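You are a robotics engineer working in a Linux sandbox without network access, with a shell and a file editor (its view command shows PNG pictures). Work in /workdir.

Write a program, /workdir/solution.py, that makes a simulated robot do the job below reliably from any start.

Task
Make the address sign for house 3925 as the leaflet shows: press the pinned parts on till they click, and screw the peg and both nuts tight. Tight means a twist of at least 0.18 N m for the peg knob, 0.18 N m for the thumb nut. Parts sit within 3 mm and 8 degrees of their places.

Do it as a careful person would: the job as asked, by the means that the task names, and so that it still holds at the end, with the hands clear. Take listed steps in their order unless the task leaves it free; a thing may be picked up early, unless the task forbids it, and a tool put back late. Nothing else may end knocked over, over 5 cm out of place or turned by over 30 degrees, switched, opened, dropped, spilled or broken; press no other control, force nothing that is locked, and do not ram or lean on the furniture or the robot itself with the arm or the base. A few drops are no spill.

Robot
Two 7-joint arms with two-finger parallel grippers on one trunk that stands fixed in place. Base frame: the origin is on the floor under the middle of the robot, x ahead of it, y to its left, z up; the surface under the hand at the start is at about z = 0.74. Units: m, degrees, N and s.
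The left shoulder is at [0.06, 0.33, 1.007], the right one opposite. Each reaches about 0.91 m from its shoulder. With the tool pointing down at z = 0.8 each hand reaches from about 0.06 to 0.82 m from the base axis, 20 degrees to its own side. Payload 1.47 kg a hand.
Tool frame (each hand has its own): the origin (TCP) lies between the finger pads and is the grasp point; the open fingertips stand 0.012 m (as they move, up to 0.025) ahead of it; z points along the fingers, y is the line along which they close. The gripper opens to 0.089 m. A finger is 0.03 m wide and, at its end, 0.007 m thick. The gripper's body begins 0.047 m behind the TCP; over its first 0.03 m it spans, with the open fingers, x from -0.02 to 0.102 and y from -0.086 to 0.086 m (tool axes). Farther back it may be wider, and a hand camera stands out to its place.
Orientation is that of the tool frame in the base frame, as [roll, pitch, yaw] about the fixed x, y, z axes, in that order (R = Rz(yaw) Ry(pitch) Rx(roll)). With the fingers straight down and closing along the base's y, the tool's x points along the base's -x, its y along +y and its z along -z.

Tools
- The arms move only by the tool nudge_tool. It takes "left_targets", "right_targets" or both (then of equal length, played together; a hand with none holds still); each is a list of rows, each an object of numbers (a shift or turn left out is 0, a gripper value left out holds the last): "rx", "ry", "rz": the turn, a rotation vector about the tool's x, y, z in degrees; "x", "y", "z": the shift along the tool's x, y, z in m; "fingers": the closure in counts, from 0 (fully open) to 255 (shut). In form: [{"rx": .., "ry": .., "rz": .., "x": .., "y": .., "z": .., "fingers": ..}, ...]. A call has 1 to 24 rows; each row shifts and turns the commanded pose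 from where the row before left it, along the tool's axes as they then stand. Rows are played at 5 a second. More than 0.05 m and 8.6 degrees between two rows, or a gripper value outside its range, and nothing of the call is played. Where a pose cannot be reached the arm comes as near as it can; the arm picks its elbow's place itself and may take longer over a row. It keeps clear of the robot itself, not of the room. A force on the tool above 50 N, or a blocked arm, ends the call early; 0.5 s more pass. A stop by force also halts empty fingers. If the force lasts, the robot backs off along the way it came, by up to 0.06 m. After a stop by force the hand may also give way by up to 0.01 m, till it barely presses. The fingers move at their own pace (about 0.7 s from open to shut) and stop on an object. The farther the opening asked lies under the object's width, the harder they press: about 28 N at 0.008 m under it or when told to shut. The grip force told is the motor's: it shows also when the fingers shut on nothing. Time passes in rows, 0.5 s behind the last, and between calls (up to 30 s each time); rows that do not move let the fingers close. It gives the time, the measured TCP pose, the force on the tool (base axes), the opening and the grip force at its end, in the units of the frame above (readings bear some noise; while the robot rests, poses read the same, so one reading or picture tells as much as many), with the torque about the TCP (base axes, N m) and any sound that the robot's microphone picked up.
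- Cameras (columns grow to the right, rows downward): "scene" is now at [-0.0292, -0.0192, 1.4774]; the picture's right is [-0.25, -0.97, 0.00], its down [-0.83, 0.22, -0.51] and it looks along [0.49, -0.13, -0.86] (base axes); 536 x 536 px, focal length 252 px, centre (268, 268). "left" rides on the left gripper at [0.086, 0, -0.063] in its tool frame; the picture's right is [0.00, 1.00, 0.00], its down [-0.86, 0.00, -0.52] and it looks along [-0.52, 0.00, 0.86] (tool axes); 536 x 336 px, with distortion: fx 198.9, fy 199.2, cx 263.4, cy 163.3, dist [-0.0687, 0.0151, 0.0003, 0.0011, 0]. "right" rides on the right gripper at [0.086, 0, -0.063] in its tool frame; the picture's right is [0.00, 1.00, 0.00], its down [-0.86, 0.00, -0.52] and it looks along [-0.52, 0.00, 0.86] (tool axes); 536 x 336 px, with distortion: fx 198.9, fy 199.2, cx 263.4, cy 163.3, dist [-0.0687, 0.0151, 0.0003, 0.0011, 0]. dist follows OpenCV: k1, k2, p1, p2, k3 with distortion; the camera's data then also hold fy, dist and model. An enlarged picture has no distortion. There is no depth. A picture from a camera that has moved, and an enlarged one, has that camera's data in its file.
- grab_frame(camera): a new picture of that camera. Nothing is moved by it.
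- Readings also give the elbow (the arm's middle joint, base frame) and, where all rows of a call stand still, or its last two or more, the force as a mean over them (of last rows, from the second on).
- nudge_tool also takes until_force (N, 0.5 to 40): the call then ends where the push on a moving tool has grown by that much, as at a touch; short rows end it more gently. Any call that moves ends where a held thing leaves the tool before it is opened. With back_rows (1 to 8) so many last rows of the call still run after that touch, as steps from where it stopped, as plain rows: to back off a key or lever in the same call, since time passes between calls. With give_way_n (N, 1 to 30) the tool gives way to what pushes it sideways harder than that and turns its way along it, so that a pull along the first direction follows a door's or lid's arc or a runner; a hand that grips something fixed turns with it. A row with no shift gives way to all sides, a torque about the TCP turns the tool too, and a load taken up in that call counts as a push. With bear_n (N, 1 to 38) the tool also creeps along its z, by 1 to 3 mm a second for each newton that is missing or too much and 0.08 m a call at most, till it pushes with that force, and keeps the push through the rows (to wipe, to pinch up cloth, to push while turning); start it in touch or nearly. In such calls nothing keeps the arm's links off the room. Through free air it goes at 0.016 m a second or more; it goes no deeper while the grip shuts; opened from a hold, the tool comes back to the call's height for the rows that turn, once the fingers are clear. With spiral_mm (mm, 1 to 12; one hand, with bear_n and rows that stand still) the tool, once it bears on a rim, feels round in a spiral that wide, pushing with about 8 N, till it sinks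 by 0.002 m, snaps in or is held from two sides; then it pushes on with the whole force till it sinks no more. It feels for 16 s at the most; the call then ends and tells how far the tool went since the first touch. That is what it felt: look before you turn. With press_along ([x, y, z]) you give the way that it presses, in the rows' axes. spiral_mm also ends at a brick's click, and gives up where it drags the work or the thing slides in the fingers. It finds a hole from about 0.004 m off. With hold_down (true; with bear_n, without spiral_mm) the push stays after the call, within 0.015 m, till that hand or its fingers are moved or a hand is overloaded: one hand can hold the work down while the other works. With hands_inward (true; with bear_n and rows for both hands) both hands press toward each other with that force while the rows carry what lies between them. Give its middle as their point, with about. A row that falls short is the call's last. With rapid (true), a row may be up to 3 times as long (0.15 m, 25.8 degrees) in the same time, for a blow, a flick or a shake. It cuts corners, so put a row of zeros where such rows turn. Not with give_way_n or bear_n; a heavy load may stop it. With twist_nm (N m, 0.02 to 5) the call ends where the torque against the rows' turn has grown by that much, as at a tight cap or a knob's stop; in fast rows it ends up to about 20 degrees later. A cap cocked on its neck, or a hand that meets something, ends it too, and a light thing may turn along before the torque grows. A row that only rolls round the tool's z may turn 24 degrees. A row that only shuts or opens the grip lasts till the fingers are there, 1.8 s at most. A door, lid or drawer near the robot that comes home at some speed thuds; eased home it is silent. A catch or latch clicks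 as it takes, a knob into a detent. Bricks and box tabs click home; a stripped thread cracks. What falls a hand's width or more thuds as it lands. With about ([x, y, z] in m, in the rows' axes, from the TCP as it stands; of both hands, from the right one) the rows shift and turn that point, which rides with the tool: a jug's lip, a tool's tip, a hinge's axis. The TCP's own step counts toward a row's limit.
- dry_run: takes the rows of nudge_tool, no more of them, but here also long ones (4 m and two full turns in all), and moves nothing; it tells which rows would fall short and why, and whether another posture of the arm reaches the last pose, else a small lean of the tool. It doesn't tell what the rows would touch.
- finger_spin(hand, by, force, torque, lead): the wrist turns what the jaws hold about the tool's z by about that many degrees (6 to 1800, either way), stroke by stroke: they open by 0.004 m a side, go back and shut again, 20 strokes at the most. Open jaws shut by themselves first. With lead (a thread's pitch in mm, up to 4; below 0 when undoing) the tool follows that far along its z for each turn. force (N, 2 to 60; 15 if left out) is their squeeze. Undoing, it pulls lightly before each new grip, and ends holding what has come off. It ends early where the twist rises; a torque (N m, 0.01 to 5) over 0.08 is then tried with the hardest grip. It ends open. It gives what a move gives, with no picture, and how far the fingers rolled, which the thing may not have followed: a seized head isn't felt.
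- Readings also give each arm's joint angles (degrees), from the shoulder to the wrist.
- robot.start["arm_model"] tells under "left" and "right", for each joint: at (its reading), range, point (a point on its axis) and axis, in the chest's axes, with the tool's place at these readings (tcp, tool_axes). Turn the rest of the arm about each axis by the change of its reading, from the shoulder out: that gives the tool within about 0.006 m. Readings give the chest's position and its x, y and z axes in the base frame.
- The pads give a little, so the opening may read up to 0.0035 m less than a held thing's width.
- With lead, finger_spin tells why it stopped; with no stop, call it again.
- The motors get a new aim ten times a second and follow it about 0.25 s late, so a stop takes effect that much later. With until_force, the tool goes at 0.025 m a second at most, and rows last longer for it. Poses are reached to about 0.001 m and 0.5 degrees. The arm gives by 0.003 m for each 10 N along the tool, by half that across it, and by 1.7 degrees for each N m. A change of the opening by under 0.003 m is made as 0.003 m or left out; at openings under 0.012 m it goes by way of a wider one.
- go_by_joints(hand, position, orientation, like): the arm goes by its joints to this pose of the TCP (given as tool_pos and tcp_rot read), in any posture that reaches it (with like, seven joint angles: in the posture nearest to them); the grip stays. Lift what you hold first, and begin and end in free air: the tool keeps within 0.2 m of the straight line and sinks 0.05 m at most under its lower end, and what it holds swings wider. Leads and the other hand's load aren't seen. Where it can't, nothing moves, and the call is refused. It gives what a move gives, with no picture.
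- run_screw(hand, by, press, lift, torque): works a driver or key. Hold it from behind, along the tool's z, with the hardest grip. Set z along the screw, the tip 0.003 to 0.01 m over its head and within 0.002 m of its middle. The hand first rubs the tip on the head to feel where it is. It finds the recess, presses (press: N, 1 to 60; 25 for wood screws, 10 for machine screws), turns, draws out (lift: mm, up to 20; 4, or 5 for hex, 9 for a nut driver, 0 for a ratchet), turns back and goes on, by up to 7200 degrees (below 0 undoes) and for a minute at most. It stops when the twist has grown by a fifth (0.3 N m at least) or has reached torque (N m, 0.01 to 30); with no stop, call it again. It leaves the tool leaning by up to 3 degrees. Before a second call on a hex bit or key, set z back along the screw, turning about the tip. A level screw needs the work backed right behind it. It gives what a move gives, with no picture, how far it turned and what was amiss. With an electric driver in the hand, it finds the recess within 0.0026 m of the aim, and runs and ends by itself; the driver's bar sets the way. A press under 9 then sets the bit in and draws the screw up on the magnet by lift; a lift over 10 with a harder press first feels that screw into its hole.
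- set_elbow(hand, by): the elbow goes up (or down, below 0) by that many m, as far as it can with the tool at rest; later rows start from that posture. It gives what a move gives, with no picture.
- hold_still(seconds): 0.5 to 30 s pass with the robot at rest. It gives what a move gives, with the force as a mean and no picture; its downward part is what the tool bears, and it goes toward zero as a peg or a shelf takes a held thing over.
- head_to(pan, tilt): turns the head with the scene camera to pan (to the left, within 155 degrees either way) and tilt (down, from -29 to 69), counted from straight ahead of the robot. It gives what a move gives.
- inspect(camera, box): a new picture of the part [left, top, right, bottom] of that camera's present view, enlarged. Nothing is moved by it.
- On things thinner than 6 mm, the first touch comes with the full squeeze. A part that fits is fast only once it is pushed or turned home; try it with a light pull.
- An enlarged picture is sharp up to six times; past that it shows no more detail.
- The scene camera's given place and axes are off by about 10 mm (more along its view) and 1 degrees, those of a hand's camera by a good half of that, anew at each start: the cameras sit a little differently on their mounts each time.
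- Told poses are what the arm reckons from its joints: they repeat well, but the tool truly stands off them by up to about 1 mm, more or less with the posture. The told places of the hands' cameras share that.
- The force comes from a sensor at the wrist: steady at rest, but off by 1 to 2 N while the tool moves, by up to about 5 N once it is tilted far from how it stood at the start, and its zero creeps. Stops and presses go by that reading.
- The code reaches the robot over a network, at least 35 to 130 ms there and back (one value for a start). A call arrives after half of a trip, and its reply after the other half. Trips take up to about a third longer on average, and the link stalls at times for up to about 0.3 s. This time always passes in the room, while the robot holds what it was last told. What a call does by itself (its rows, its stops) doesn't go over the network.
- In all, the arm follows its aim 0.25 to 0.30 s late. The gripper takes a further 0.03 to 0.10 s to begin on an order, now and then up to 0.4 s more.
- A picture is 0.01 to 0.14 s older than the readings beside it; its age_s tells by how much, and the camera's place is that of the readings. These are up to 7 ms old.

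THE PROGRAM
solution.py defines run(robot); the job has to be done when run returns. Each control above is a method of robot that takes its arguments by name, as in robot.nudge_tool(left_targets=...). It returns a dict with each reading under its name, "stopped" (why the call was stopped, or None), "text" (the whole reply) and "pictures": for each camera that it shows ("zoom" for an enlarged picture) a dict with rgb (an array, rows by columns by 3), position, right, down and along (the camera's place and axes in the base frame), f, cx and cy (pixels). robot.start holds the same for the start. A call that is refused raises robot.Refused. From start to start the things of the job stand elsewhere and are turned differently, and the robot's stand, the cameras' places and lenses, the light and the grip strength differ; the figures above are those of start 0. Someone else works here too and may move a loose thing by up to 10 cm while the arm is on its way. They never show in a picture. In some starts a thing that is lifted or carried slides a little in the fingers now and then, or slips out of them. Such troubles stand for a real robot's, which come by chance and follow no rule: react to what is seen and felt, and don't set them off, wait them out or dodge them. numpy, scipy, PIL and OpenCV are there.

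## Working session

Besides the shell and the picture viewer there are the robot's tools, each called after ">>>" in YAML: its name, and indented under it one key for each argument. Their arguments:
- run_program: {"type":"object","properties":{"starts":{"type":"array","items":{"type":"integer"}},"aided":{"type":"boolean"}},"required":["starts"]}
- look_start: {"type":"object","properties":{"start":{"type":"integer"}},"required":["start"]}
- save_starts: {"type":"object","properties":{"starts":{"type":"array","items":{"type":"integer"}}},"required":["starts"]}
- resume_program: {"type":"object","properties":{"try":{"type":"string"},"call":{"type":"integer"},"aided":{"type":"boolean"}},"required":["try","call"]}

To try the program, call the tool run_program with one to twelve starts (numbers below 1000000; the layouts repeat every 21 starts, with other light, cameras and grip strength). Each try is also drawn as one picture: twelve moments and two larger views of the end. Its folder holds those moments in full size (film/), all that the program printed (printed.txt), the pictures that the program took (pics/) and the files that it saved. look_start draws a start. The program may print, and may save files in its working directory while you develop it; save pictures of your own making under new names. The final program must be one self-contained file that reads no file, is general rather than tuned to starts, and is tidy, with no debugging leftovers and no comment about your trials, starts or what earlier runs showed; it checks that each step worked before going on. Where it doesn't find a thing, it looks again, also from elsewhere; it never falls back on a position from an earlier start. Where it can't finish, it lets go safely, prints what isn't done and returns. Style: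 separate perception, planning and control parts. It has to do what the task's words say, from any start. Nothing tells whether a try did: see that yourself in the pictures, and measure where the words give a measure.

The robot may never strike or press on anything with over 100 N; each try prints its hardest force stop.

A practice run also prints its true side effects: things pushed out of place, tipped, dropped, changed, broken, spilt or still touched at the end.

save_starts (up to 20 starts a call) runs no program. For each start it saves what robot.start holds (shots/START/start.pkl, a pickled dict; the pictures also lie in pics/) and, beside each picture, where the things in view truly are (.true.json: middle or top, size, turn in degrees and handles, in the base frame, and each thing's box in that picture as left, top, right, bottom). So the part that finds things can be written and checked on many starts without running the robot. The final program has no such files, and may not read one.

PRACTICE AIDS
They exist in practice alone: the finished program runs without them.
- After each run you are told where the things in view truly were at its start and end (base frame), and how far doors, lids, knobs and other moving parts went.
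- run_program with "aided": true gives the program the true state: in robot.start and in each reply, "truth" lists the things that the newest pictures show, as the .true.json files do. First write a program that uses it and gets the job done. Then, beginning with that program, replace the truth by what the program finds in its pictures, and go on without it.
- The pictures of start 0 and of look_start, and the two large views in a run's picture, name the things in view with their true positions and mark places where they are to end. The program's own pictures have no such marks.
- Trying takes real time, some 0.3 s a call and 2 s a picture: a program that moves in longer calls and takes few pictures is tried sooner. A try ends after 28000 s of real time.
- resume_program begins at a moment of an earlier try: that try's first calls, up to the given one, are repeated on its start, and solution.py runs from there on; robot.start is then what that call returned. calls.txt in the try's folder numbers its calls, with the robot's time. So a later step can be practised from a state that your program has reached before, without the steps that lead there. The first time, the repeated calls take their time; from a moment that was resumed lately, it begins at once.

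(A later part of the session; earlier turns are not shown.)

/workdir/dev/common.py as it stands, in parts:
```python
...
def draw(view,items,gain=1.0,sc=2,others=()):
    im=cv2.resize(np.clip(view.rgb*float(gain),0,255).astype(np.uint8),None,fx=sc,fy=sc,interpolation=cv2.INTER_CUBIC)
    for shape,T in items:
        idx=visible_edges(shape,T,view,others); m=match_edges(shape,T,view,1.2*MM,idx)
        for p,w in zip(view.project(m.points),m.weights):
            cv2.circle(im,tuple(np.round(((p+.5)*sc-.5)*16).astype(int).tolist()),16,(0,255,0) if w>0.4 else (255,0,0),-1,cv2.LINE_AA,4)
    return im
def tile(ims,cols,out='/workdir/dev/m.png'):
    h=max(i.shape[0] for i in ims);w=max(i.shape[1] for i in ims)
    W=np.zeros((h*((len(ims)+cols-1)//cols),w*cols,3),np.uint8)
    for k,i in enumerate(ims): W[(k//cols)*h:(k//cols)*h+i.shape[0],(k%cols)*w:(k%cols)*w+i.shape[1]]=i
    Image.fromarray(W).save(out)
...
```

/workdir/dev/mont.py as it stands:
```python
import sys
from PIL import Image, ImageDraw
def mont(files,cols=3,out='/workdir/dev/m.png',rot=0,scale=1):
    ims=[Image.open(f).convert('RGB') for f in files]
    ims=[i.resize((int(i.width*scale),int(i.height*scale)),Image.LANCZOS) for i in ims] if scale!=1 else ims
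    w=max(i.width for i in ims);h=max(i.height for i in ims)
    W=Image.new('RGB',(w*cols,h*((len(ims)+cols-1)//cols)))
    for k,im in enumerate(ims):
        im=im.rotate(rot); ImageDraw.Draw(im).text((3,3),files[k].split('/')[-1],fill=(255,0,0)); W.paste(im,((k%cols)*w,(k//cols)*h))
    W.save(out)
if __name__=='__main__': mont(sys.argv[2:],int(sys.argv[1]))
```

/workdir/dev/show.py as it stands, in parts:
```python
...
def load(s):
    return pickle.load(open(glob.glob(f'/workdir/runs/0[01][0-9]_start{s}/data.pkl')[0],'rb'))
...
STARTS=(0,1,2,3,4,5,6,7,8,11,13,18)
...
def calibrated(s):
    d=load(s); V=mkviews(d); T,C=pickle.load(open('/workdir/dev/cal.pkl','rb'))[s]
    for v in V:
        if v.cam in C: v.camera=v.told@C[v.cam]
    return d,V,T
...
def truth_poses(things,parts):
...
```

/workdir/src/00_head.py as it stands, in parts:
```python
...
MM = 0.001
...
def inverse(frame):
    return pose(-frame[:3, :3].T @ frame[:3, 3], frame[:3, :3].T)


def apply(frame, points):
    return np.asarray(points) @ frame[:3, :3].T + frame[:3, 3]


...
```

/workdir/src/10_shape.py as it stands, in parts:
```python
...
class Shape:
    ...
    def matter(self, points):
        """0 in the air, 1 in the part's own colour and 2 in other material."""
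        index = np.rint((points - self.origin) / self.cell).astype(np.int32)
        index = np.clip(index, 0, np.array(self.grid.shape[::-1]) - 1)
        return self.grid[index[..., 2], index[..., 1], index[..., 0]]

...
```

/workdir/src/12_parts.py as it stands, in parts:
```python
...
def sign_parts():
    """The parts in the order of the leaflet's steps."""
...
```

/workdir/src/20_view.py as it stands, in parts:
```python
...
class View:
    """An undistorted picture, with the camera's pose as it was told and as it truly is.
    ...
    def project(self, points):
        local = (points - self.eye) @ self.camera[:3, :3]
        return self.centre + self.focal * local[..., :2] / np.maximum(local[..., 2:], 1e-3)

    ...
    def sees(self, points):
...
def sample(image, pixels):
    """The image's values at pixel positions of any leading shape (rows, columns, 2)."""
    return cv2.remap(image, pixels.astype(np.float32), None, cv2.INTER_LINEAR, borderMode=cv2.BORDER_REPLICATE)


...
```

>>> run_program:
  starts: [3]
  aided: true

```text
start 3: the program ran to its end; ended at 993 s after 412 calls; force stops 0; side effects: none; picture: runs/013_start3/film.png
truly, at the start (base frame, m): lantern ornament middle [0.513, 0.255, 0.765], turned -52.0 degrees; hanger batten middle [0.373, 0.206, 0.76], turned -30.0 degrees; planter frame middle [0.603, -0.57, 0.787], turned 34.0 degrees; planter slat middle [0.413, -0.218, 0.759], turned 15.0 degrees; planter slat middle [0.412, -0.465, 0.759], turned 0.0 degrees; digit five middle [0.459, 0.046, 0.76], turned -132.0 degrees; digit three middle [0.489, -0.059, 0.76], turned -160.0 degrees; digit two middle [0.485, -0.134, 0.76], turned -90.0 degrees; digit nine middle [0.485, -0.231, 0.76], turned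 -90.0 degrees; wooden daisy middle [0.482, -0.325, 0.762], turned -90.0 degrees; wooden daisy middle [0.482, -0.405, 0.762], turned -90.0 degrees; wooden daisy middle [0.487, -0.518, 0.762], turned 87.0 degrees; peg knob middle [0.374, 0.06, 0.771], turned 176.0 degrees; thumb nut middle [0.369, -0.032, 0.764], turned -79.0 degrees; thumb nut middle [0.516, 0.14, 0.764], turned 14.0 degrees; project board middle [0.54, -0.13, 0.751], turned -90.0 degrees
truly, at the end (base frame, m): lantern ornament middle [0.625, 0.082, 0.777], turned -89.0 degrees; hanger batten middle [0.625, 0.179, 0.772], turned -90.0 degrees; planter frame middle [0.627, -0.393, 0.799], turned -90.0 degrees; planter slat middle [0.627, -0.414, 0.828], turned 90.0 degrees; planter slat middle [0.626, -0.372, 0.828], turned 90.0 degrees; digit five middle [0.559, -0.124, 0.772], turned -105.0 degrees; digit three middle [0.626, -0.006, 0.773], turned -90.0 degrees; digit two middle [0.626, -0.154, 0.773], turned -90.0 degrees; digit nine middle [0.625, -0.08, 0.773], turned -90.0 degrees; wooden daisy middle [0.627, -0.294, 0.776], turned -90.0 degrees; wooden daisy middle [0.675, -0.311, 0.774], turned -54.0 degrees; wooden daisy middle [0.578, -0.311, 0.774], turned 90.0 degrees; peg knob middle [0.625, 0.119, 0.789], turned -17.0 degrees; thumb nut middle [0.676, 0.163, 0.786], turned 84.0 degrees; thumb nut middle [0.572, 0.163, 0.786], turned -177.0 degrees
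5
 down None [-0.4 -0.5  0.6  1.4 -3.4 -1.6]
 gap 28.1 sq 26.3 [-0.4  0.4  1.2]
 held change (0.7 0.1 0.5) h0.2 t0.6 0.66  seat change (1.1 0.0 -0.3) h-0.0 t0.0
   above (-0.1 -0.2 18.7) h-0.2 t0.1 [ 0.1 -0.1 -0.2] gap 28.1 
   touch (0.3 -0.4 0.9) h-0.2 t0.1 [0.  0.1 0.6] gap 28.1 left joints allow a turn about the tool's z of: [230.0, -190.0] | stopped in row 11 (left hand): the force on the tool changed by as much as was asked; the commanded pose now lies on the row's line, as far along as the tool got
   bear 5 (0.7 -0.6 0.9) h-0.2 t0.1 [0.5 0.3 3.5] gap 28.1 left joints allow a turn about the tool's z of: [230.0, -190.0]
 after (0.3 -0.3 0.8) h-0.3 t1.3 0.69 t 672.6
== near thumb nut left
 pre (516.0 140.0 755.0) h104.0 t0.0 -> (517.2 140.4 755.2) h103.1 t0.1 0.84
 down None [ 0.3 -0.1 -0.1 -0.8 -1.2  2.4]
 gap 25.9 sq 26.7 [-0.2  0.   0.3]
 held change (-0.2 -0.2 -0.2) h-0.2 t0.3 0.90  seat change (-0.3 -0.8 -0.2) h-0.0 t0.0
   above (-0.3 0.1 9.2) h-0.0 t0.3 [0.2 0.1 0. ] gap 25.9 
   touch (0.0 0.1 5.7) h-0.0 t0.1 [-0.4  0.5  0.5] gap 25.9 left joints allow a turn about the tool's z of: [230.0, -190.0] | stopped in row 5 (left hand): the force on the tool changed by as much as was asked; the commanded pose now lies on the row's line, as far along as the tool got
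   spin (0.7 0.8 3.1) h149.1 t1.3 [-0.2  0.1  0.3] gap 39.2 fingers rolled: 1110.0 | strokes: 7
   spin (1.5 0.2 -0.6) h-134.7 t0.8 [-0.2  0.3  0.4] gap 39.6 fingers rolled: 850.0 | strokes: 7 | stopped: the twist at the wrist rose to the torque asked for
 after (0.5 0.6 -0.2) h-0.1 t1.4 0.82 t 826.6
== far thumb nut left
 pre (369.0 -32.0 755.0) h11.0 t0.0 -> (370.4 -31.6 755.2) h13.9 t0.2 0.85
 down None [-0.3  0.2  0.3  1.5 -0.2 -5. ]
 gap 26.6 sq 26.5 [-0.1  0.5  0.2]
 held change (0.1 0.3 -0.1) h0.8 t0.5 0.88  seat change (0.1 0.5 -0.0) h0.0 t0.0
   above (-0.0 -0.1 9.2) h0.1 t0.1 [-0.1 -0.5 -0.1] gap 26.6 
   touch (0.4 -0.1 5.4) h0.1 t0.1 [0.1 0.1 0.5] gap 26.6 left joints allow a turn about the tool's z of: [230.0, -160.0] | stopped in row 5 (left hand): the force on the tool changed by as much as was asked; the commanded pose now lies on the row's line, as far along as the tool got
   spin (-0.4 0.8 2.5) h149.9 t1.5 [-0.1 -0.3  0.3] gap 40.7 fingers rolled: 1110.0 | strokes: 7
   spin (-0.8 0.0 1.5) h-127.1 t0.8 [-0.3 -0.1  0.4] gap 40.3 fingers rolled: 850.0 | strokes: 7 | stopped: the twist at the wrist rose to the torque asked for
 after (-0.1 -0.0 -0.2) h-0.3 t0.6 0.84 t 986.5
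```

```bash
cd /workdir; sed -e 's/\(left\|right\) joints allow a turn about the tool.s z of: \[[-0-9., ]*\]//' -e 's/the force on the tool changed by.*got/FORCE/' runs/013_start3/printed.txt | cut -c1-230 | head -130
```

```text
16 ['lantern ornament', 'hanger batten', 'planter frame', 'planter slat', 'planter slat', 'digit five', 'digit three', 'digit two', 'digit nine', 'wooden daisy', 'wooden daisy', 'wooden daisy', 'peg knob', 'thumb nut', 'thumb nut'
left plank (625.7 -124.5 755.1) h0.2 t0.0
touch (580.9 -4.7 791.1) h0.0 t179.9 [ 0.2 -0.1  0. ]  | stopped in row 12 (left hand): FORCE
   rest (580.9 -4.7 791.1) h0.0 t179.9 [0.1 0.  0.2] -> plank z 754.6
touch (579.8 -4.7 791.0) h0.0 t179.9 [-0.6  0.5  2. ]  | stopped in row 5 (left hand): FORCE
   rest (579.8 -4.7 791.1) h0.0 t179.9 [-0.4  0.1  1.2] -> plank z 754.6
right plank (624.2 -124.5 754.7) h0.2 t0.0
touch (579.3 -244.8 791.1) h0.1 t179.8 [0.4 0.2 0.1]  | stopped in row 11 (right hand): FORCE
   rest (579.3 -244.8 791.1) h0.1 t179.8 [0.4 0.  0.1] -> plank z 754.6
touch (579.7 -244.3 791.0) h37.0 t179.7 [-0.1  0.   0. ]  | stopped in row 4 (right hand): FORCE
   rest (579.8 -244.3 791.0) h37.0 t179.7 [ 0.   0.  -0.2] -> plank z 754.5
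== planter frame right
 pre (603.0 -570.0 755.0) h124.0 t0.0 -> (602.8 -569.7 755.3) h124.2 t0.1 0.75
 down None [ 0.1  0.2  0.   3.8  1.4 -2.2]
 gap 7.9 sq 27.2 [ 0.1 -0.2  0.5]
 held change (-0.2 -0.2 0.0) h0.1 t0.1 0.78  seat change (0.0 -0.0 0.4) h0.0 t0.0
   above (-0.1 0.9 10.3) h0.2 t0.2 [-0.1  0.   0. ] gap 7.9 
   touch (0.1 0.6 5.9) h0.2 t0.1 [-0.5 -0.2 -0.2] gap 7.9  | stopped in row 5 (right hand): FORCE
   bear 10 (0.3 0.6 1.0) h0.2 t0.3 [-4.2 -1.5 10.2] gap 7.9 
   bear 20 (0.7 0.3 -0.4) h0.3 t0.3 [-7.9  0.  19. ] gap 7.9  | heard: snap
   bear 30 (2.6 0.2 -4.1) h0.3 t0.7 [-10.9   0.8  27.4] gap 7.9 
   bear 38 (6.7 0.3 -16.3) h0.3 t1.4 [-5.9  0.1 29. ] gap 7.9 
 after (0.4 0.4 0.5) h0.4 t0.2 0.78 t 117.3
== lower slat right
 pre (413.0 -218.0 755.0) h105.0 t0.0 -> (413.0 -217.9 755.2) h105.3 t0.1 0.84
 down None [-0.5  0.2 -0.3 -3.7  2.6 -1.6]
 gap 25.9 sq 24.3 [ 0.1 -0.1  0.3]
 held change (-0.1 0.2 0.5) h0.0 t0.1 0.88  seat change (-0.6 -0.5 0.5) h0.3 t0.1
   above (0.1 0.5 11.4) h0.1 t0.2 [-0.1  0.   0. ] gap 25.9 
   touch (-0.3 0.3 2.2) h0.1 t0.2 [0.  0.  0.6] gap 25.9  | stopped in row 7 (right hand): FORCE
   bear 10 (-1.0 0.4 2.0) h0.0 t0.1 [-5.   0.7 10. ] gap 25.9 
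   bear 20 (-1.3 0.5 1.8) h0.1 t0.2 [-8.6  1.3 19. ] gap 25.9 
   bear 30 (-2.4 0.1 -2.1) h0.0 t0.5 [-11.8   2.2  29.1] gap 25.9  | heard: snap
   bear 38 (-2.7 0.1 -2.3) h0.0 t0.7 [-17.1   3.   37.5] gap 25.9 
 after (-0.3 0.3 1.0) h0.1 t0.6 0.79 t 153.9
== upper slat right
 pre (412.0 -465.0 755.0) h90.0 t0.0 -> (412.3 -464.8 755.3) h90.2 t0.0 0.83
 down None [ 0.3 -0.2 -0.2 -4.3 -1.7 -3.5]
 gap 25.9 sq 25.3 [-0.6 -0.1  1.1]
 held change (0.2 0.3 0.4) h-0.0 t0.1 0.90  seat change (0.2 -0.0 0.4) h0.1 t0.0
   above (0.2 0.2 11.9) h-0.2 t0.2 [0.  0.  0.1] gap 25.9 
   touch (-1.2 -0.3 6.3) h0.1 t0.3 [ 0.5  0.2 -0.3] gap 25.9  | stopped in row 5 (right hand): FORCE
   bear 10 (-1.0 -0.1 1.8) h0.1 t0.3 [-1.7  0.1  9.4] gap 25.9 
   bear 20 (-0.9 -0.1 0.8) h0.1 t0.4 [-8.4  0.4 20.7] gap 25.9  | heard: snap
   bear 30 (-4.2 -0.2 -8.3) h0.1 t0.9 [-5.3  0.3 22.6] gap 25.9 
   bear 38 (-6.4 0.0 -35.4) h0.1 t1.3 [ 0.2  0.  18.8] gap 26.6 
 after (-0.7 0.8 0.9) h0.0 t0.9 0.79 t 188.2
== yellow daisy right
 pre (487.0 -518.0 755.0) h177.0 t0.0 -> (486.9 -518.3 755.4) h176.8 t0.1 0.87
 down None [ 0.2  0.3 -0.2 -0.6  0.1  2.7]
 gap 40.3 sq 24.0 [-0.1 -0.3  0.1]
 held change (0.1 -0.2 0.2) h0.1 t0.2 0.45  seat change (-0.2 -0.0 -0.1) h0.0 t0.0
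   above (0.0 0.3 9.8) h0.0 t0.2 [-0.2  0.   0.1] gap 40.3 
   touch (-0.3 0.9 2.0) h0.0 t0.2 [-0.2 -0.1  0.8] gap 40.3  | stopped in row 7 (right hand): FORCE
   bear 10 (-0.2 1.2 0.9) h-0.1 t0.2 [-5.2 -1.5 10.1] gap 40.3  | heard: snap
   bear 20 (-0.4 1.0 -1.6) h-0.1 t0.2 [-9.8 -1.8 19.3] gap 40.3 
   bear 30 (-0.6 1.0 -2.1) h-0.1 t0.2 [-15.1  -0.6  29.2] gap 40.3 
   bear 38 (-0.6 1.0 -2.1) h-0.1 t0.2 [-19.4  -0.8  37. ] gap 40.3 
 after (-1.0 0.6 -0.1) h0.1 t0.5 0.88 t 222.8
== orange daisy right
 pre (482.0 -405.0 755.0) h0.0 t0.0 -> (482.5 -404.3 755.5) h0.2 t0.1 0.87
 down None [ 0.2 -0.2 -0.3  1.5 -3.9 -1.3]
 gap 40.3 sq 22.2 [ 0.  -0.1  0.1]
 held change (0.3 -0.1 -0.2) h0.0 t0.1 0.79  seat change (0.3 -0.9 0.1) h0.0 t0.0
   above (0.2 -0.5 11.0) h-0.1 t0.3 [-0.1  0.   0.1] gap 40.3 
   touch (0.3 -0.4 1.8) h-0.1 t0.3 [-0.2 -0.1  0.7] gap 40.3  | stopped in row 7 (right hand): FORCE
   bear 10 (0.5 -0.5 1.6) h-0.1 t0.2 [-3.7 -0.4  9.1] gap 40.3 
   bear 20 (1.4 -0.3 -2.2) h-0.1 t0.2 [-9.3  0.3 18.7] gap 40.3  | heard: snap
   bear 30 (1.4 -0.3 -2.3) h-0.1 t0.2 [-15.5  -0.4  29.8] gap 40.3 
   bear 38 (1.5 -0.3 -2.4) h-0.1 t0.2 [-20.4  -0.5  37.8] gap 40.3 
 after (0.5 -0.0 0.7) h-0.1 t0.3 0.84 t 258.6
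== pink daisy right
 pre (482.0 -325.0 755.0) h0.0 t0.0 -> (482.6 -324.6 755.7) h0.2 t0.1 0.86
 down None [-0.3 -0.  -0.1  0.7 -2.3 -2.7]
 gap 40.3 sq 22.7 [ 0.2 -0.1  0.1]
 held change (-0.3 0.2 -0.4) h-0.0 t0.1 0.79  seat change (1.1 -0.6 0.0) h0.0 t0.0
   above (-0.2 -0.5 10.9) h-0.0 t0.2 [0.  0.  0.1] gap 40.3 
   touch (0.1 -0.2 2.0) h-0.0 t0.2 [0.4 0.  0.3] gap 40.3  | stopped in row 7 (right hand): FORCE
   bear 10 (0.7 -0.2 1.5) h-0.0 t0.3 [-3.4 -0.5  9.8] gap 40.3 
   bear 20 (2.3 0.6 -2.4) h-0.1 t0.5 [-7.6 -0.4 19.1] gap 40.3 
   bear 30 (2.4 0.6 -2.5) h-0.0 t0.2 [-12.8  -0.1  29.5] gap 40.3 
   bear 38 (2.4 0.7 -2.6) h-0.0 t0.1 [-17.   -0.5  38.1] gap 40.3 
 after (0.9 0.0 1.6) h-0.1 t0.4 0.82 t 292.4
== digit three right
 pre (488.8 -58.3 755.0) h-70.0 t0.0 -> (489.3 -57.4 756.3) h-70.2 t0.1 0.83
 down None [ 0.   0.2 -0.3  2.2  0.7 -2.8]
 gap 40.0 sq 22.0 [-0.1 -0.1  0.1]
 held change (-0.9 0.9 0.3) h-1.2 t0.2 0.84  seat change (1.5 -0.6 0.2) h-0.0 t0.0
   above (-0.3 0.4 14.1) h-0.2 t0.2 [ 0.2 -0.1  0.1] gap 40.0 
   touch (0.2 0.2 2.8) h-0.2 t0.1 [ 0.  -0.2  0.9] gap 40.0  | stopped in row 9 (right hand): FORCE
   bear 10 (0.4 0.5 1.6) h-0.3 t0.2 [-4.7 -2.  10.9] gap 40.0  | heard: snap
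   bear 20 (0.5 1.0 -1.7) h-0.4 t0.2 [-10.4  -5.5  20.5] gap 40.0 
   bear 30 (0.6 1.1 -1.7) h-0.4 t0.2 [-15.4  -8.4  30. ] gap 40.0 
   bear 38 (0.6 1.2 -1.8) h-0.4 t0.3 [-17.2  -9.2  37.7] gap 40.0 
 after (0.2 0.7 1.3) h0.0 t0.1 0.84 t 325.2
== digit nine right
 pre (485.0 -231.0 755.0) h0.0 t0.0 -> (485.0 -230.3 756.1) h0.2 t0.0 0.83
 down None [-0.5 -0.2 -0.2  0.2 -1.8 -2.7]
 gap 40.7 sq 26.2 [-0.1 -0.1  0.2]
 held change (-0.6 0.8 0.3) h-0.4 t0.3 0.81  seat change (0.4 -0.2 0.0) h-0.0 t0.0
   above (0.0 0.0 13.9) h-0.3 t0.3 [0.1 0.  0. ] gap 40.7 
   touch (0.2 -0.0 9.9) h-0.2 t0.2 [ 1.2  0.1 -0.3] gap 40.7  | stopped in row 5 (right hand): FORCE
   bear 10 (0.5 0.2 1.6) h-0.1 t0.4 [-3.7 -1.8  9.5] gap 40.7  | heard: snap
   bear 20 (0.7 0.8 -0.5) h-0.0 t0.2 [-8.6 -3.9 18.8] gap 40.7 
   bear 30 (0.7 0.9 -2.1) h0.1 t0.3 [-14.1  -6.7  30. ] gap 40.7 
   bear 38 (0.7 0.9 -2.1) h0.1 t0.3 [-18.6  -8.6  38. ] gap 40.7 
 after (0.5 0.3 2.0) h-0.1 t0.4 0.84 t 358.4
== digit two right
 pre (484.9 -134.0 755.0) h0.0 t0.0 -> (485.3 -133.2 756.0) h0.2 t0.2 0.84
 down None [-0.5 -0.4 -0.4  1.4 -1.9 -5. ]
 gap 39.2 sq 22.3 [-0.4  0.1  0.3]
 held change (-1.1 0.2 0.3) h0.2 t0.4 0.80  seat change (0.9 -0.4 0.1) h0.0 t0.0
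   above (-0.0 0.2 14.1) h0.1 t0.2 [ 0.  -0.1 -0.1] gap 39.2 
   touch (0.5 0.3 2.7) h0.2 t0.2 [-0.1 -0.3  0.6] gap 39.2  | stopped in row 9 (right hand): FORCE
   bear 10 (0.7 0.5 2.2) h0.1 t0.2 [-5.2 -1.8 10.2] gap 39.2 
   bear 20 (-0.2 0.9 -1.5) h0.3 t0.4 [-10.8  -2.8  20.9] gap 39.2  | heard: snap
   bear 30 (-0.1 1.0 -1.6) h0.3 t0.4 [-15.5  -4.3  29.5] gap 39.2 
   bear 38 (-0.1 1.0 -1.6) h0.3 t0.4 [-21.3  -6.3  39.6] gap 39.2 
 after (0.3 0.2 1.5) h0.2 t0.2 0.83 t 390.4
== digit five right
 pre (458.2 46.6 755.0) h-42.0 t0.0 -> (459.2 46.5 756.1) h-42.0 t0.1 0.89
 down None [-0.1 -0.5 -0.   0.6 -2.5  0.3]
 gap 39.6 sq 23.4 [-0.3 -0.2  0.2]
 held change (-0.4 -0.3 -0.2) h-0.6 t0.3 0.13  seat change (1.1 -0.4 0.0) h0.0 t0.0
   above (-0.1 0.1 14.5) h-0.1 t0.1 [-0.2  0.   0. ] gap 30.2 
   touch (0.2 -0.2 -1.6) h-0.1 t0.1 [0.  0.  0.3] gap 29.9 
   bear 10 (0.6 -0.2 -1.9) h-0.1 t0.2 [-3.7 -0.6  9.8] gap 31.0 
   bear 20 (3.4 0.4 -1.9) h-0.0 t0.2 [-4.2 -1.  18.4] gap 31.3 
   bear 30 (2.3 0.3 -1.9) h-0.1 t0.2 [-12.5  -2.2  30.9] gap 28.1 
   bear 38 (2.6 0.3 -2.0) h-0.1 t0.3 [-15.9  -2.7  37.4] gap 28.4 
```

View /workdir/runs/013_start3/film.png

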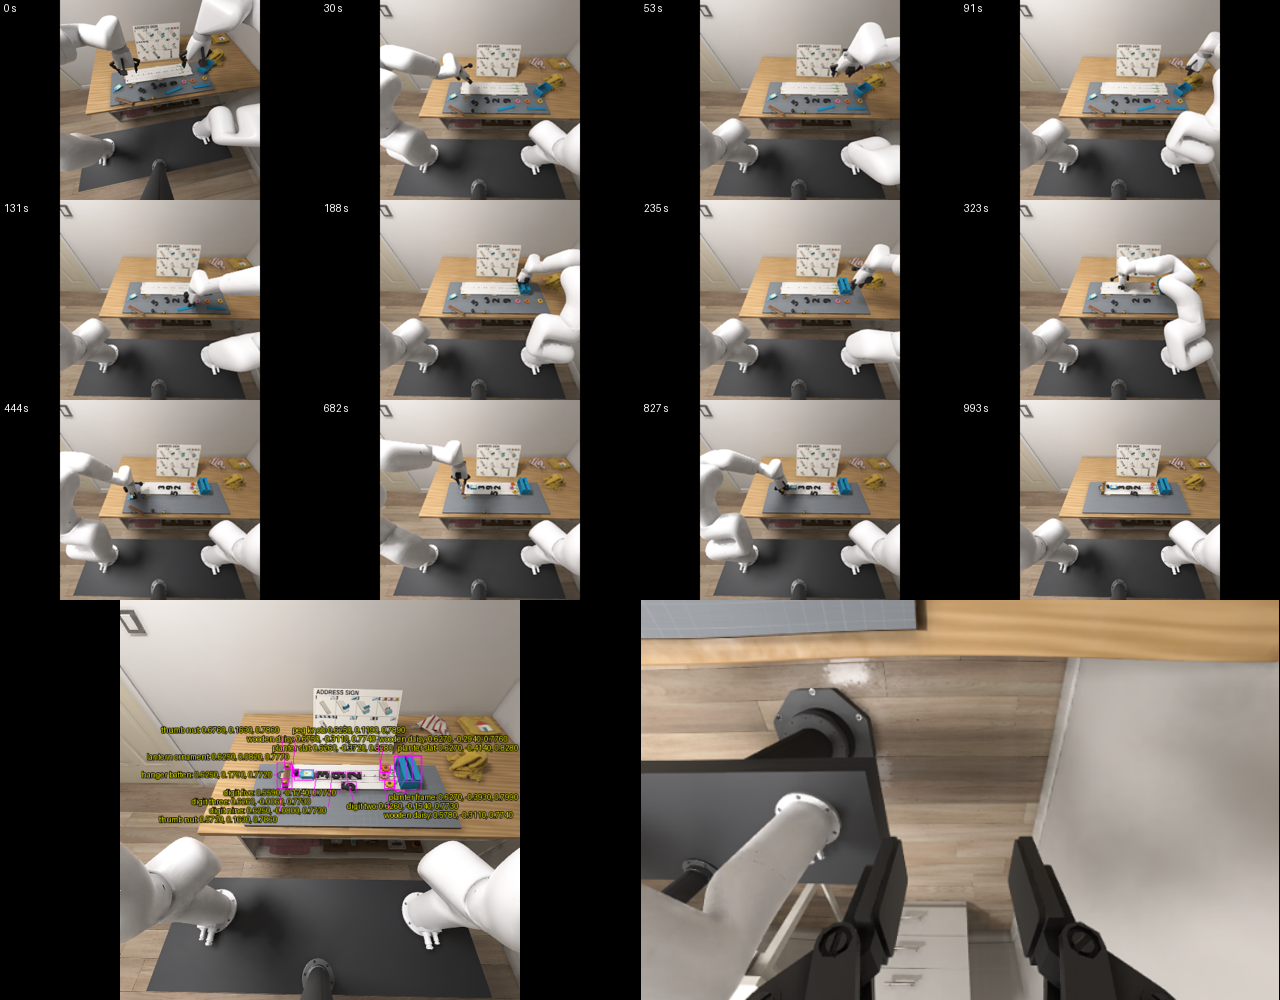

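```bash
cd /workdir; sed -e 's/\(left\|right\) joints allow a turn about the tool.s z of: \[[-0-9., ]*\]//' -e 's/the force on the tool changed by.*got/FORCE/' runs/013_start3/printed.txt | cut -c1-230 | sed -n '131,160p'; cat > dev/seelog.py <<'E'
from common import *
parts={p.name:p for p in sign_parts()}
def loadlog(run):
    out=[]
    for n,t,rgb,cam,told,f,c,bl,F in pickle.load(open(glob.glob(f'/workdir/runs/{run}*/log.pkl')[0],'rb')):
        v=View(dict(rgb=rgb,right=told[:3,0],down=told[:3,1],along=told[:3,2],position=told[:3,3],f=f,cx=c[0]+.5,cy=c[1]+.5),inverse(told)@cam,bl); out.append((n,t,v,F))
    return out
if __name__=='__main__':
    L=loadlog(sys.argv[1])
    tile([draw(v,[(parts[n].shape,F)],1.2,0.9) for n,t,v,F in L if t==sys.argv[2]],4)
E
cd dev; python3 seelog.py 013 held
```

```text
 after (0.1 -0.0 -0.3) h-0.2 t0.5 0.16 t 426.8
== lantern left
 pre (524.7 240.0 755.0) h38.0 t0.0 -> (525.6 239.3 755.4) h37.9 t0.4 0.81
 down None [ 0.  -0.2 -0.2  1.4  2.   1.9]
 gap 38.2 sq 25.2 [0.1 0.  0.4]
 held change (-0.4 0.6 0.2) h0.0 t0.2 0.83  seat change (-0.0 -0.1 -0.2) h0.0 t0.0
   above (-0.3 -0.5 15.7) h0.2 t0.1 [ 0.1  0.  -0.1] gap 38.2 
   touch (0.6 -0.3 0.9) h0.2 t0.2 [ 1.  -0.2  0.6] gap 38.2  | stopped in row 9 (left hand): FORCE
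   bear 10 (0.9 -0.5 0.5) h0.2 t0.3 [-2.2  1.8  8.7] gap 38.2 
   bear 20 (1.8 -1.0 0.4) h0.2 t0.3 [-6.5  3.1 18.5] gap 38.2 
   bear 30 (2.2 -1.3 -0.1) h0.1 t0.2 [-11.    6.2  29.5] gap 38.2 
   bear 38 (2.7 -1.4 -0.2) h0.1 t0.2 [-15.2   8.8  37.8] gap 38.2 
 after (0.1 -0.5 -0.0) h-0.7 t2.1 0.43 t 462.9
== peg knob left
 pre (374.0 60.0 755.0) h-94.0 t0.0 -> (374.9 59.9 755.0) h-93.9 t0.2 0.84
 down None [-0.5 -0.   0.2 -2.1 -2.3 -0.3]
 gap 26.6 sq 27.8 [-0.1 -0.2  0.1]
 held change (-0.3 -0.8 -0.4) h-0.5 t1.1 0.88  seat change (0.7 0.8 -0.2) h-0.0 t0.0
   above (0.1 0.2 10.0) h0.0 t0.3 [-0.2 -0.2  0.2] gap 26.6 
   touch (0.1 -0.1 5.3) h0.0 t0.3 [ 0.  -0.3  0.4] gap 26.6  | stopped in row 4 (left hand): FORCE
   spin (-0.2 1.2 1.5) h-140.6 t2.3 [-0.3 -0.1  0.3] gap 40.7 fingers rolled: 1040.0 | strokes: 7
   spin (-0.8 0.7 -1.2) h-141.6 t1.9 [-0.6 -0.3  0.4] gap 40.3 fingers rolled: 900.0 | strokes: 6
   spin (-0.8 -1.2 -0.4) h24.1 t0.8 [-0.2 -0.1  0.1] gap 40.3 fingers rolled: 249.0 | strokes: 4 | stopped: the twist at the wrist rose to the torque asked for
 after (-0.2 -0.0 0.4) h-0.2 t0.9 0.83 t 646.0
== hanger batten left
 pre (386.4 198.3 755.0) h60.0 t0.0 -> (387.6 198.5 755.4) h60.2 t0.1 0.65
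 down None [-0.4 -0.5  0.6  1.4 -3.4 -1.6]
 gap 28.1 sq 26.3 [-0.4  0.4  1.2]
 held change (0.7 0.1 0.5) h0.2 t0.6 0.66  seat change (1.1 0.0 -0.3) h-0.0 t0.0
   above (-0.1 -0.2 18.7) h-0.2 t0.1 [ 0.1 -0.1 -0.2] gap 28.1 
```

View /workdir/dev/m.png

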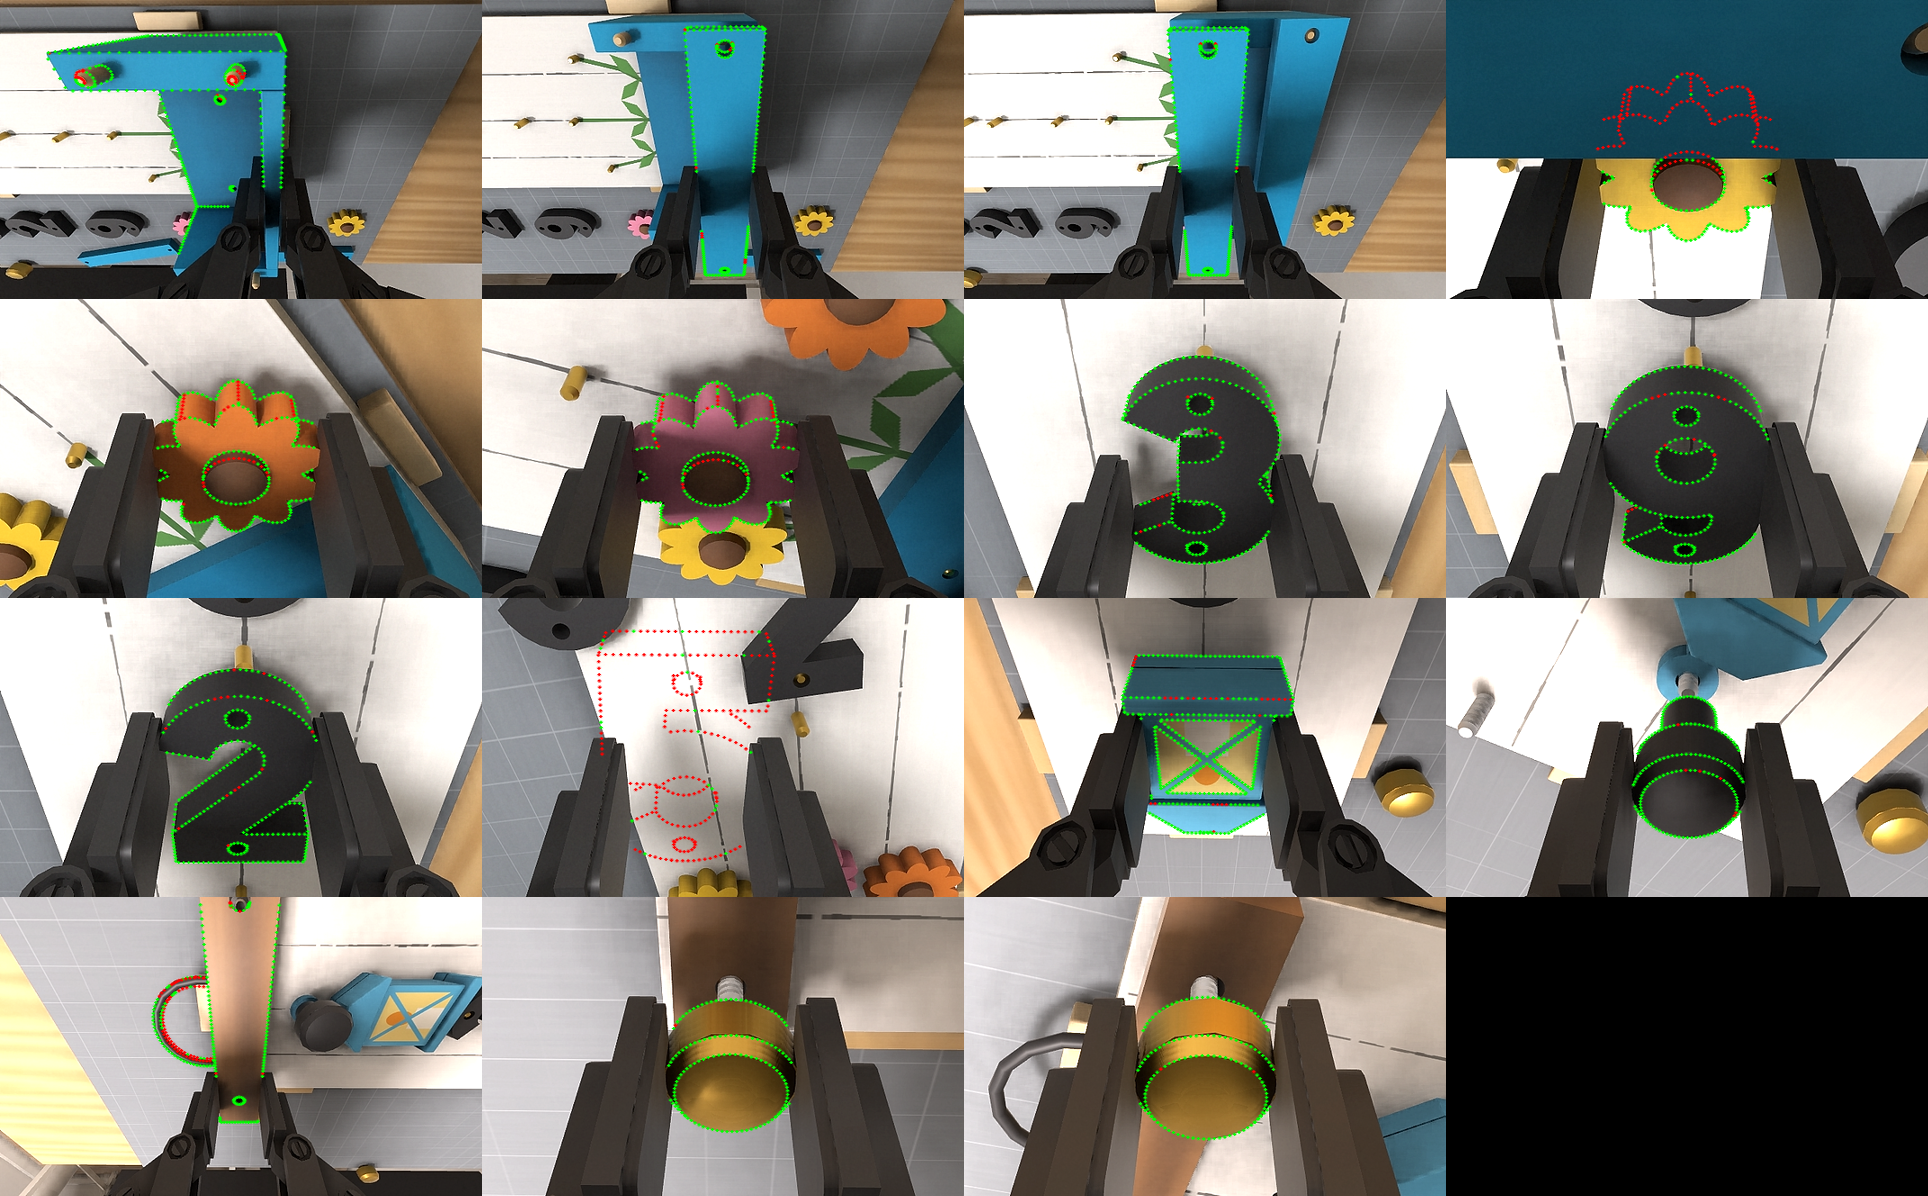

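```bash
cd /workdir; ls -la --time-style=full-iso runs/013_start3 runs/012_start3 | cut -c30-; ls runs/002_start0/pics runs/003_start0/pics runs/004_start0/pics | tr '\n' ' '; grep -n -B1 -A1 finger_spin runs/013_start3/calls.txt | head -30
```

```text
096 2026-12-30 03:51:28.610890565 +0000 .
096 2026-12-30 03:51:57.370889273 +0000 ..
 77 1970-01-01 00:00:00.000000000 +0000 calls.txt
096 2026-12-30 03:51:28.594890565 +0000 film
101 1970-01-01 00:00:00.000000000 +0000 film.png
096 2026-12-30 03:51:23.205487839 +0000 pics
498 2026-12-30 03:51:23.218890807 +0000 printed.txt
059 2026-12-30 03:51:16.035840098 +0000 solution.py



 4096 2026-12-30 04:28:25.638791000 +0000 .
 4096 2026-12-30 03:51:57.370889273 +0000 ..
 9203 1970-01-01 00:00:00.000000000 +0000 calls.txt
 4096 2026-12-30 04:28:25.590791002 +0000 film
57693 1970-01-01 00:00:00.000000000 +0000 film.png
09397 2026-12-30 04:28:03.542791993 +0000 log.pkl
 4096 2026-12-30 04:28:00.711823945 +0000 pics
18140 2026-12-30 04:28:00.794792116 +0000 printed.txt
48276 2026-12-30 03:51:57.380835003 +0000 solution.py
runs/002_start0/pics: 000_left.json 000_left.png 000_right.json 000_right.png 000_scene.json 000_scene.png 001_zoom.json 001_zoom.png 002_zoom.json 002_zoom.png 003_zoom.json 003_zoom.png 004_zoom.json 004_zoom.png 005_zoom.json 005_zoom.png 006_zoom.json 006_zoom.png  runs/003_start0/pics: 000_left.json 000_left.png 000_right.json 000_right.png 000_scene.json 000_scene.png 003_left.json 003_left.png 004_zoom.json 004_zoom.png 005_zoom.json 005_zoom.png 006_zoom.json 006_zoom.png 007_zoom.json 007_zoom.png 008_zoom.json 008_zoom.png 009_zoom.json 009_zoom.png 011_zoom.json 011_zoom.png 012_zoom.json 012_zoom.png 013_zoom.json 013_zoom.png 014_zoom.json 014_zoom.png 015_zoom.json 015_zoom.png 016_zoom.json 016_zoom.png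  runs/004_start0/pics: 000_left.json 000_left.png 000_right.json 000_right.png 000_scene.json 000_scene.png 004_left.json 004_left.png 006_left.json 006_left.png 007_zoom.json 007_zoom.png 008_zoom.json 008_zoom.png 009_zoom.json 009_zoom.png 010_zoom.json 010_zoom.png 011_zoom.json 011_zoom.png 012_zoom.json 012_zoom.png 013_zoom.json 013_zoom.png 014_zoom.json 014_zoom.png 015_zoom.json 015_zoom.png 016_zoom.json 016_zoom.png 017_zoom.json 017_zoom.png 018_zoom.json 018_zoom.png 338-338 489.5 s nudge_tool
339:339 550.8 s finger_spin
340:340 610.5 s finger_spin
341:341 646.0 s finger_spin
342-342 647.0 s nudge_tool
--
382-382 697.4 s nudge_tool
383:383 759.5 s finger_spin
384:384 826.6 s finger_spin
385-385 827.9 s nudge_tool
--
404-404 856.7 s nudge_tool
405:405 919.0 s finger_spin
406:406 986.5 s finger_spin
407-407 987.5 s nudge_tool
```

```bash
cd /workdir; for d in runs/009* runs/010*; do echo $d $(stat -c %y $d/solution.py | cut -c12-19) $(stat -c %y $d/printed.txt | cut -c12-19) $(stat -c %y $d/film | cut -c12-19) $(tail -1 $d/calls.txt); done; ls -la --time-style=full-iso runs/013_start3/pics | grep png | awk '{print substr($7,1,8), $9}' | tr '\n' ' '; python3 dev/mont.py 2 runs/004_start0/pics/01[1-4]_zoom.png
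```

```text
runs/009_start0 03:11:41 03:12:34 03:12:44 47 61.6 s go_by_joints
runs/009_start8 03:11:41 03:12:07 03:12:44 47 61.8 s go_by_joints
runs/010_start1 03:13:46 03:13:46 03:15:33 65 86.5 s go_by_joints
runs/010_start11 03:14:20 03:14:20 03:16:26 77 109.1 s go_by_joints
runs/010_start13 03:14:50 03:14:50 03:16:21 56 78.7 s go_by_joints
runs/010_start18 03:14:16 03:14:16 03:16:21 77 109.5 s go_by_joints
runs/010_start2 03:13:47 03:13:48 03:15:48 68 99.5 s go_by_joints
runs/010_start3 03:13:46 03:13:46 03:15:24 56 76.0 s go_by_joints
runs/010_start4 03:14:21 03:14:21 03:16:03 59 82.4 s go_by_joints
runs/010_start5 03:14:19 03:14:20 03:16:12 68 91.7 s go_by_joints
runs/010_start6 03:15:00 03:15:00 03:16:32 59 82.8 s go_by_joints
runs/010_start7 03:13:45 03:13:46 03:15:31 59 81.5 s go_by_joints
00:00:00 000_left.png 00:00:00 000_right.png 00:00:00 000_scene.png 00:00:00 005_scene.png 00:00:00 008_zoom.png 00:00:00 012_zoom.png 00:00:00 016_zoom.png 00:00:00 020_zoom.png 00:00:00 023_zoom.png 00:00:00 043_zoom.png 00:00:00 046_zoom.png 00:00:00 050_zoom.png 00:00:00 054_zoom.png 00:00:00 057_zoom.png 00:00:00 078_zoom.png 00:00:00 087_zoom.png 00:00:00 100_zoom.png 00:00:00 108_zoom.png 00:00:00 116_zoom.png 00:00:00 128_zoom.png 00:00:00 135_zoom.png 00:00:00 143_zoom.png 00:00:00 156_zoom.png 00:00:00 163_zoom.png 00:00:00 171_zoom.png 00:00:00 183_zoom.png 00:00:00 190_zoom.png 00:00:00 197_zoom.png 00:00:00 210_zoom.png 00:00:00 216_zoom.png 00:00:00 224_zoom.png 00:00:00 236_zoom.png 00:00:00 242_zoom.png 00:00:00 250_zoom.png 00:00:00 262_zoom.png 00:00:00 268_zoom.png 00:00:00 276_zoom.png 00:00:00 288_zoom.png 00:00:00 294_zoom.png 00:00:00 301_zoom.png 00:00:00 313_zoom.png 00:00:00 320_zoom.png 00:00:00 327_zoom.png 00:00:00 339_zoom.png 00:00:00 346_zoom.png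 00:00:00 354_zoom.png 00:00:00 365_zoom.png 00:00:00 372_zoom.png 00:00:00 379_zoom.png 00:00:00 392_zoom.png 00:00:00 398_zoom.png 00:00:00 405_zoom.png 00:00:00 413_zoom.png 00:00:00 420_zoom.png 00:00:00 427_zoom.png 00:00:00 438_zoom.png 00:00:00 444_zoom.png 00:00:00 451_zoom.png 00:00:00 462_zoom.png 
```

View /workdir/dev/m.png

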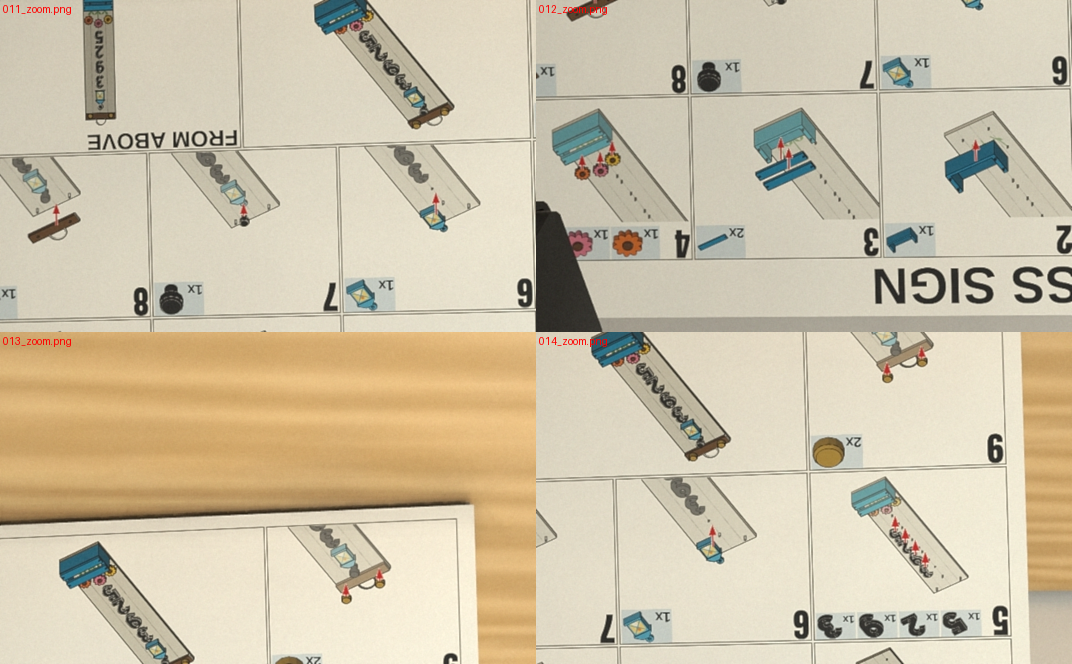

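```bash
cd /workdir
cd dev; cat > t10.py <<'E'
from show import *
parts=sign_parts()
d=load(3); print({t['name']:t['size'] for t in d['truth'].values() if 'size' in t})
import collections
C=collections.defaultdict(list)
def feat(rgb): l=np.log(rgb); return np.stack([l[...,0]-l[...,1],l[...,2]-l[...,1],l.mean(-1)],-1)
for s in STARTS:
    d,V,T=calibrated(s); TP=truth_poses(d['truth'].values(),parts)
    g=np.stack(np.meshgrid(np.arange(-.25,-.09,.01),np.arange(-.43,.43,.01),[0]),-1).reshape(-1,3); g=apply(T,g)
    for cam in('left','right'):
        vs=[v for v in V if v.cam==cam and v.tag=='survey']
        ref=np.median(np.concatenate([feat(sample(v.tones,v.project(g[v.sees(g)])[None])[0]) for v in vs]),0)
        C['ref'].append(ref)
        for v in [v for v in V if v.cam==cam and v.tag!='cal']:
            def add(n,pts,each=False):
                pts=pts[v.sees(pts)]
                if len(pts)>20: f=feat(sample(v.tones,v.project(pts)[None])[0])-ref; C[n]+=list(f[np.random.choice(len(f),20)])
            add('mat',g); add('plank',apply(T,np.random.uniform([-.07,-.15,.012],[.07,.3,.012],(200,3))))
            add('table',apply(T,np.random.uniform([-.25,.45,-.015],[.1,.55,-.015],(200,3))));add('tableR',apply(T,np.random.uniform([-.25,-.62,-.015],[-.17,-.55,-.015],(200,3))))
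            for p,F in TP.items():
                if p.tilt>2: continue
                sk=p.shape.skin; m=(p.shape.skin_normals[:,2]>0)&(sk[:,2]>p.face*MM-.002)
                for o in ((.002,0,0),(-.002,0,0),(0,.002,0),(0,-.002,0)): m&=p.shape.matter(sk+o-[0,0,.002])==1
                add(p.name if p.colour in('blue','black') and 'digit' not in p.name and 'slat' not in p.name else p.colour,apply(F,sk[m]))
for k,v in C.items(): print('%-14s'%k,len(v),*[np.percentile(np.array(v)[:,i],[3,20,50,80,97]).round(2) for i in range(3)])
E
python3 t10.py; python3 seelog.py 013 after
```

```text
{'lantern ornament': [0.092, 0.046, 0.02], 'hanger batten': [0.061, 0.151, 0.01], 'planter frame': [0.072, 0.151, 0.064], 'planter slat': [0.026, 0.151, 0.009], 'digit five': [0.064, 0.04, 0.011], 'digit three': [0.063, 0.04, 0.011], 'digit two': [0.063, 0.04, 0.011], 'digit nine': [0.063, 0.041, 0.011], 'wooden daisy': [0.042, 0.04, 0.014], 'peg knob': [0.027, 0.027, 0.032], 'thumb nut': [0.027, 0.027, 0.018], 'project board': [0.88, 0.35, 0.023], 'address plank': [0.61, 0.151, 0.028]}
ref            24 [-0.08 -0.03 -0.02  0.02  0.04] [-0.06 -0.03  0.01  0.04  0.12] [4.62 4.68 4.75 4.81 4.9 ]
mat            1860 [-0.94 -0.01 -0.    0.01  0.23] [-0.34 -0.01 -0.    0.01  0.19] [-0.7  -0.09  0.06  0.18  0.33]
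plank          860 [0.01 0.04 0.05 0.05 0.06] [-0.06 -0.05 -0.05 -0.05 -0.04] [0.51 0.61 0.66 0.7  0.78]
table          360 [0.16 0.19 0.2  0.22 0.23] [-0.35 -0.32 -0.3  -0.28 -0.25] [0.35 0.4  0.46 0.52 0.57]
sky            500 [-0.5  -0.45 -0.1   0.01  0.1 ] [-0.37 -0.12 -0.    0.13  0.15] [0.2  0.42 0.6  0.76 0.83]
brown          500 [0.17 0.18 0.21 0.24 0.27] [-0.27 -0.23 -0.19 -0.16 -0.13] [-0.23  0.03  0.17  0.26  0.35]
black          2860 [0.02 0.03 0.04 0.04 0.06] [-0.04 -0.03 -0.02 -0.01 -0.01] [-0.88 -0.77 -0.31 -0.09 -0.  ]
peg knob       700 [0.02 0.03 0.04 0.06 0.15] [-0.18 -0.04 -0.02 -0.02 -0.01] [-1.05 -0.88 -0.36 -0.16  0.  ]
brass          1140 [0.01 0.11 0.22 0.25 0.26] [-0.8  -0.76 -0.67 -0.4  -0.08] [-0.58 -0.45 -0.02  0.55  0.81]
blue           1620 [-1.11 -1.05 -0.98 -0.9  -0.73] [0.17 0.19 0.2  0.21 0.22] [-0.52 -0.28 -0.09  0.02  0.13]
pink           760 [0.42 0.46 0.48 0.51 0.53] [0.04 0.1  0.12 0.13 0.13] [-0.15  0.02  0.27  0.33  0.38]
tableR         640 [0.22 0.23 0.25 0.26 0.27] [-0.41 -0.39 -0.37 -0.36 -0.34] [-0.31 -0.18  0.03  0.14  0.24]
orange         800 [0.48 0.53 0.55 0.57 0.59] [-0.72 -0.69 -0.64 -0.6  -0.5 ] [-0.37 -0.22 -0.04  0.04  0.18]
yellow         700 [0.19 0.21 0.22 0.23 0.25] [-1.15 -1.09 -1.03 -0.95 -0.77] [-0.24 -0.05  0.05  0.18  0.28]
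planter frame  640 [-1.13 -1.07 -1.   -0.87 -0.15] [-0.04  0.19  0.2   0.21  0.22] [-0.48 -0.23 -0.13 -0.01  0.1 ]
```

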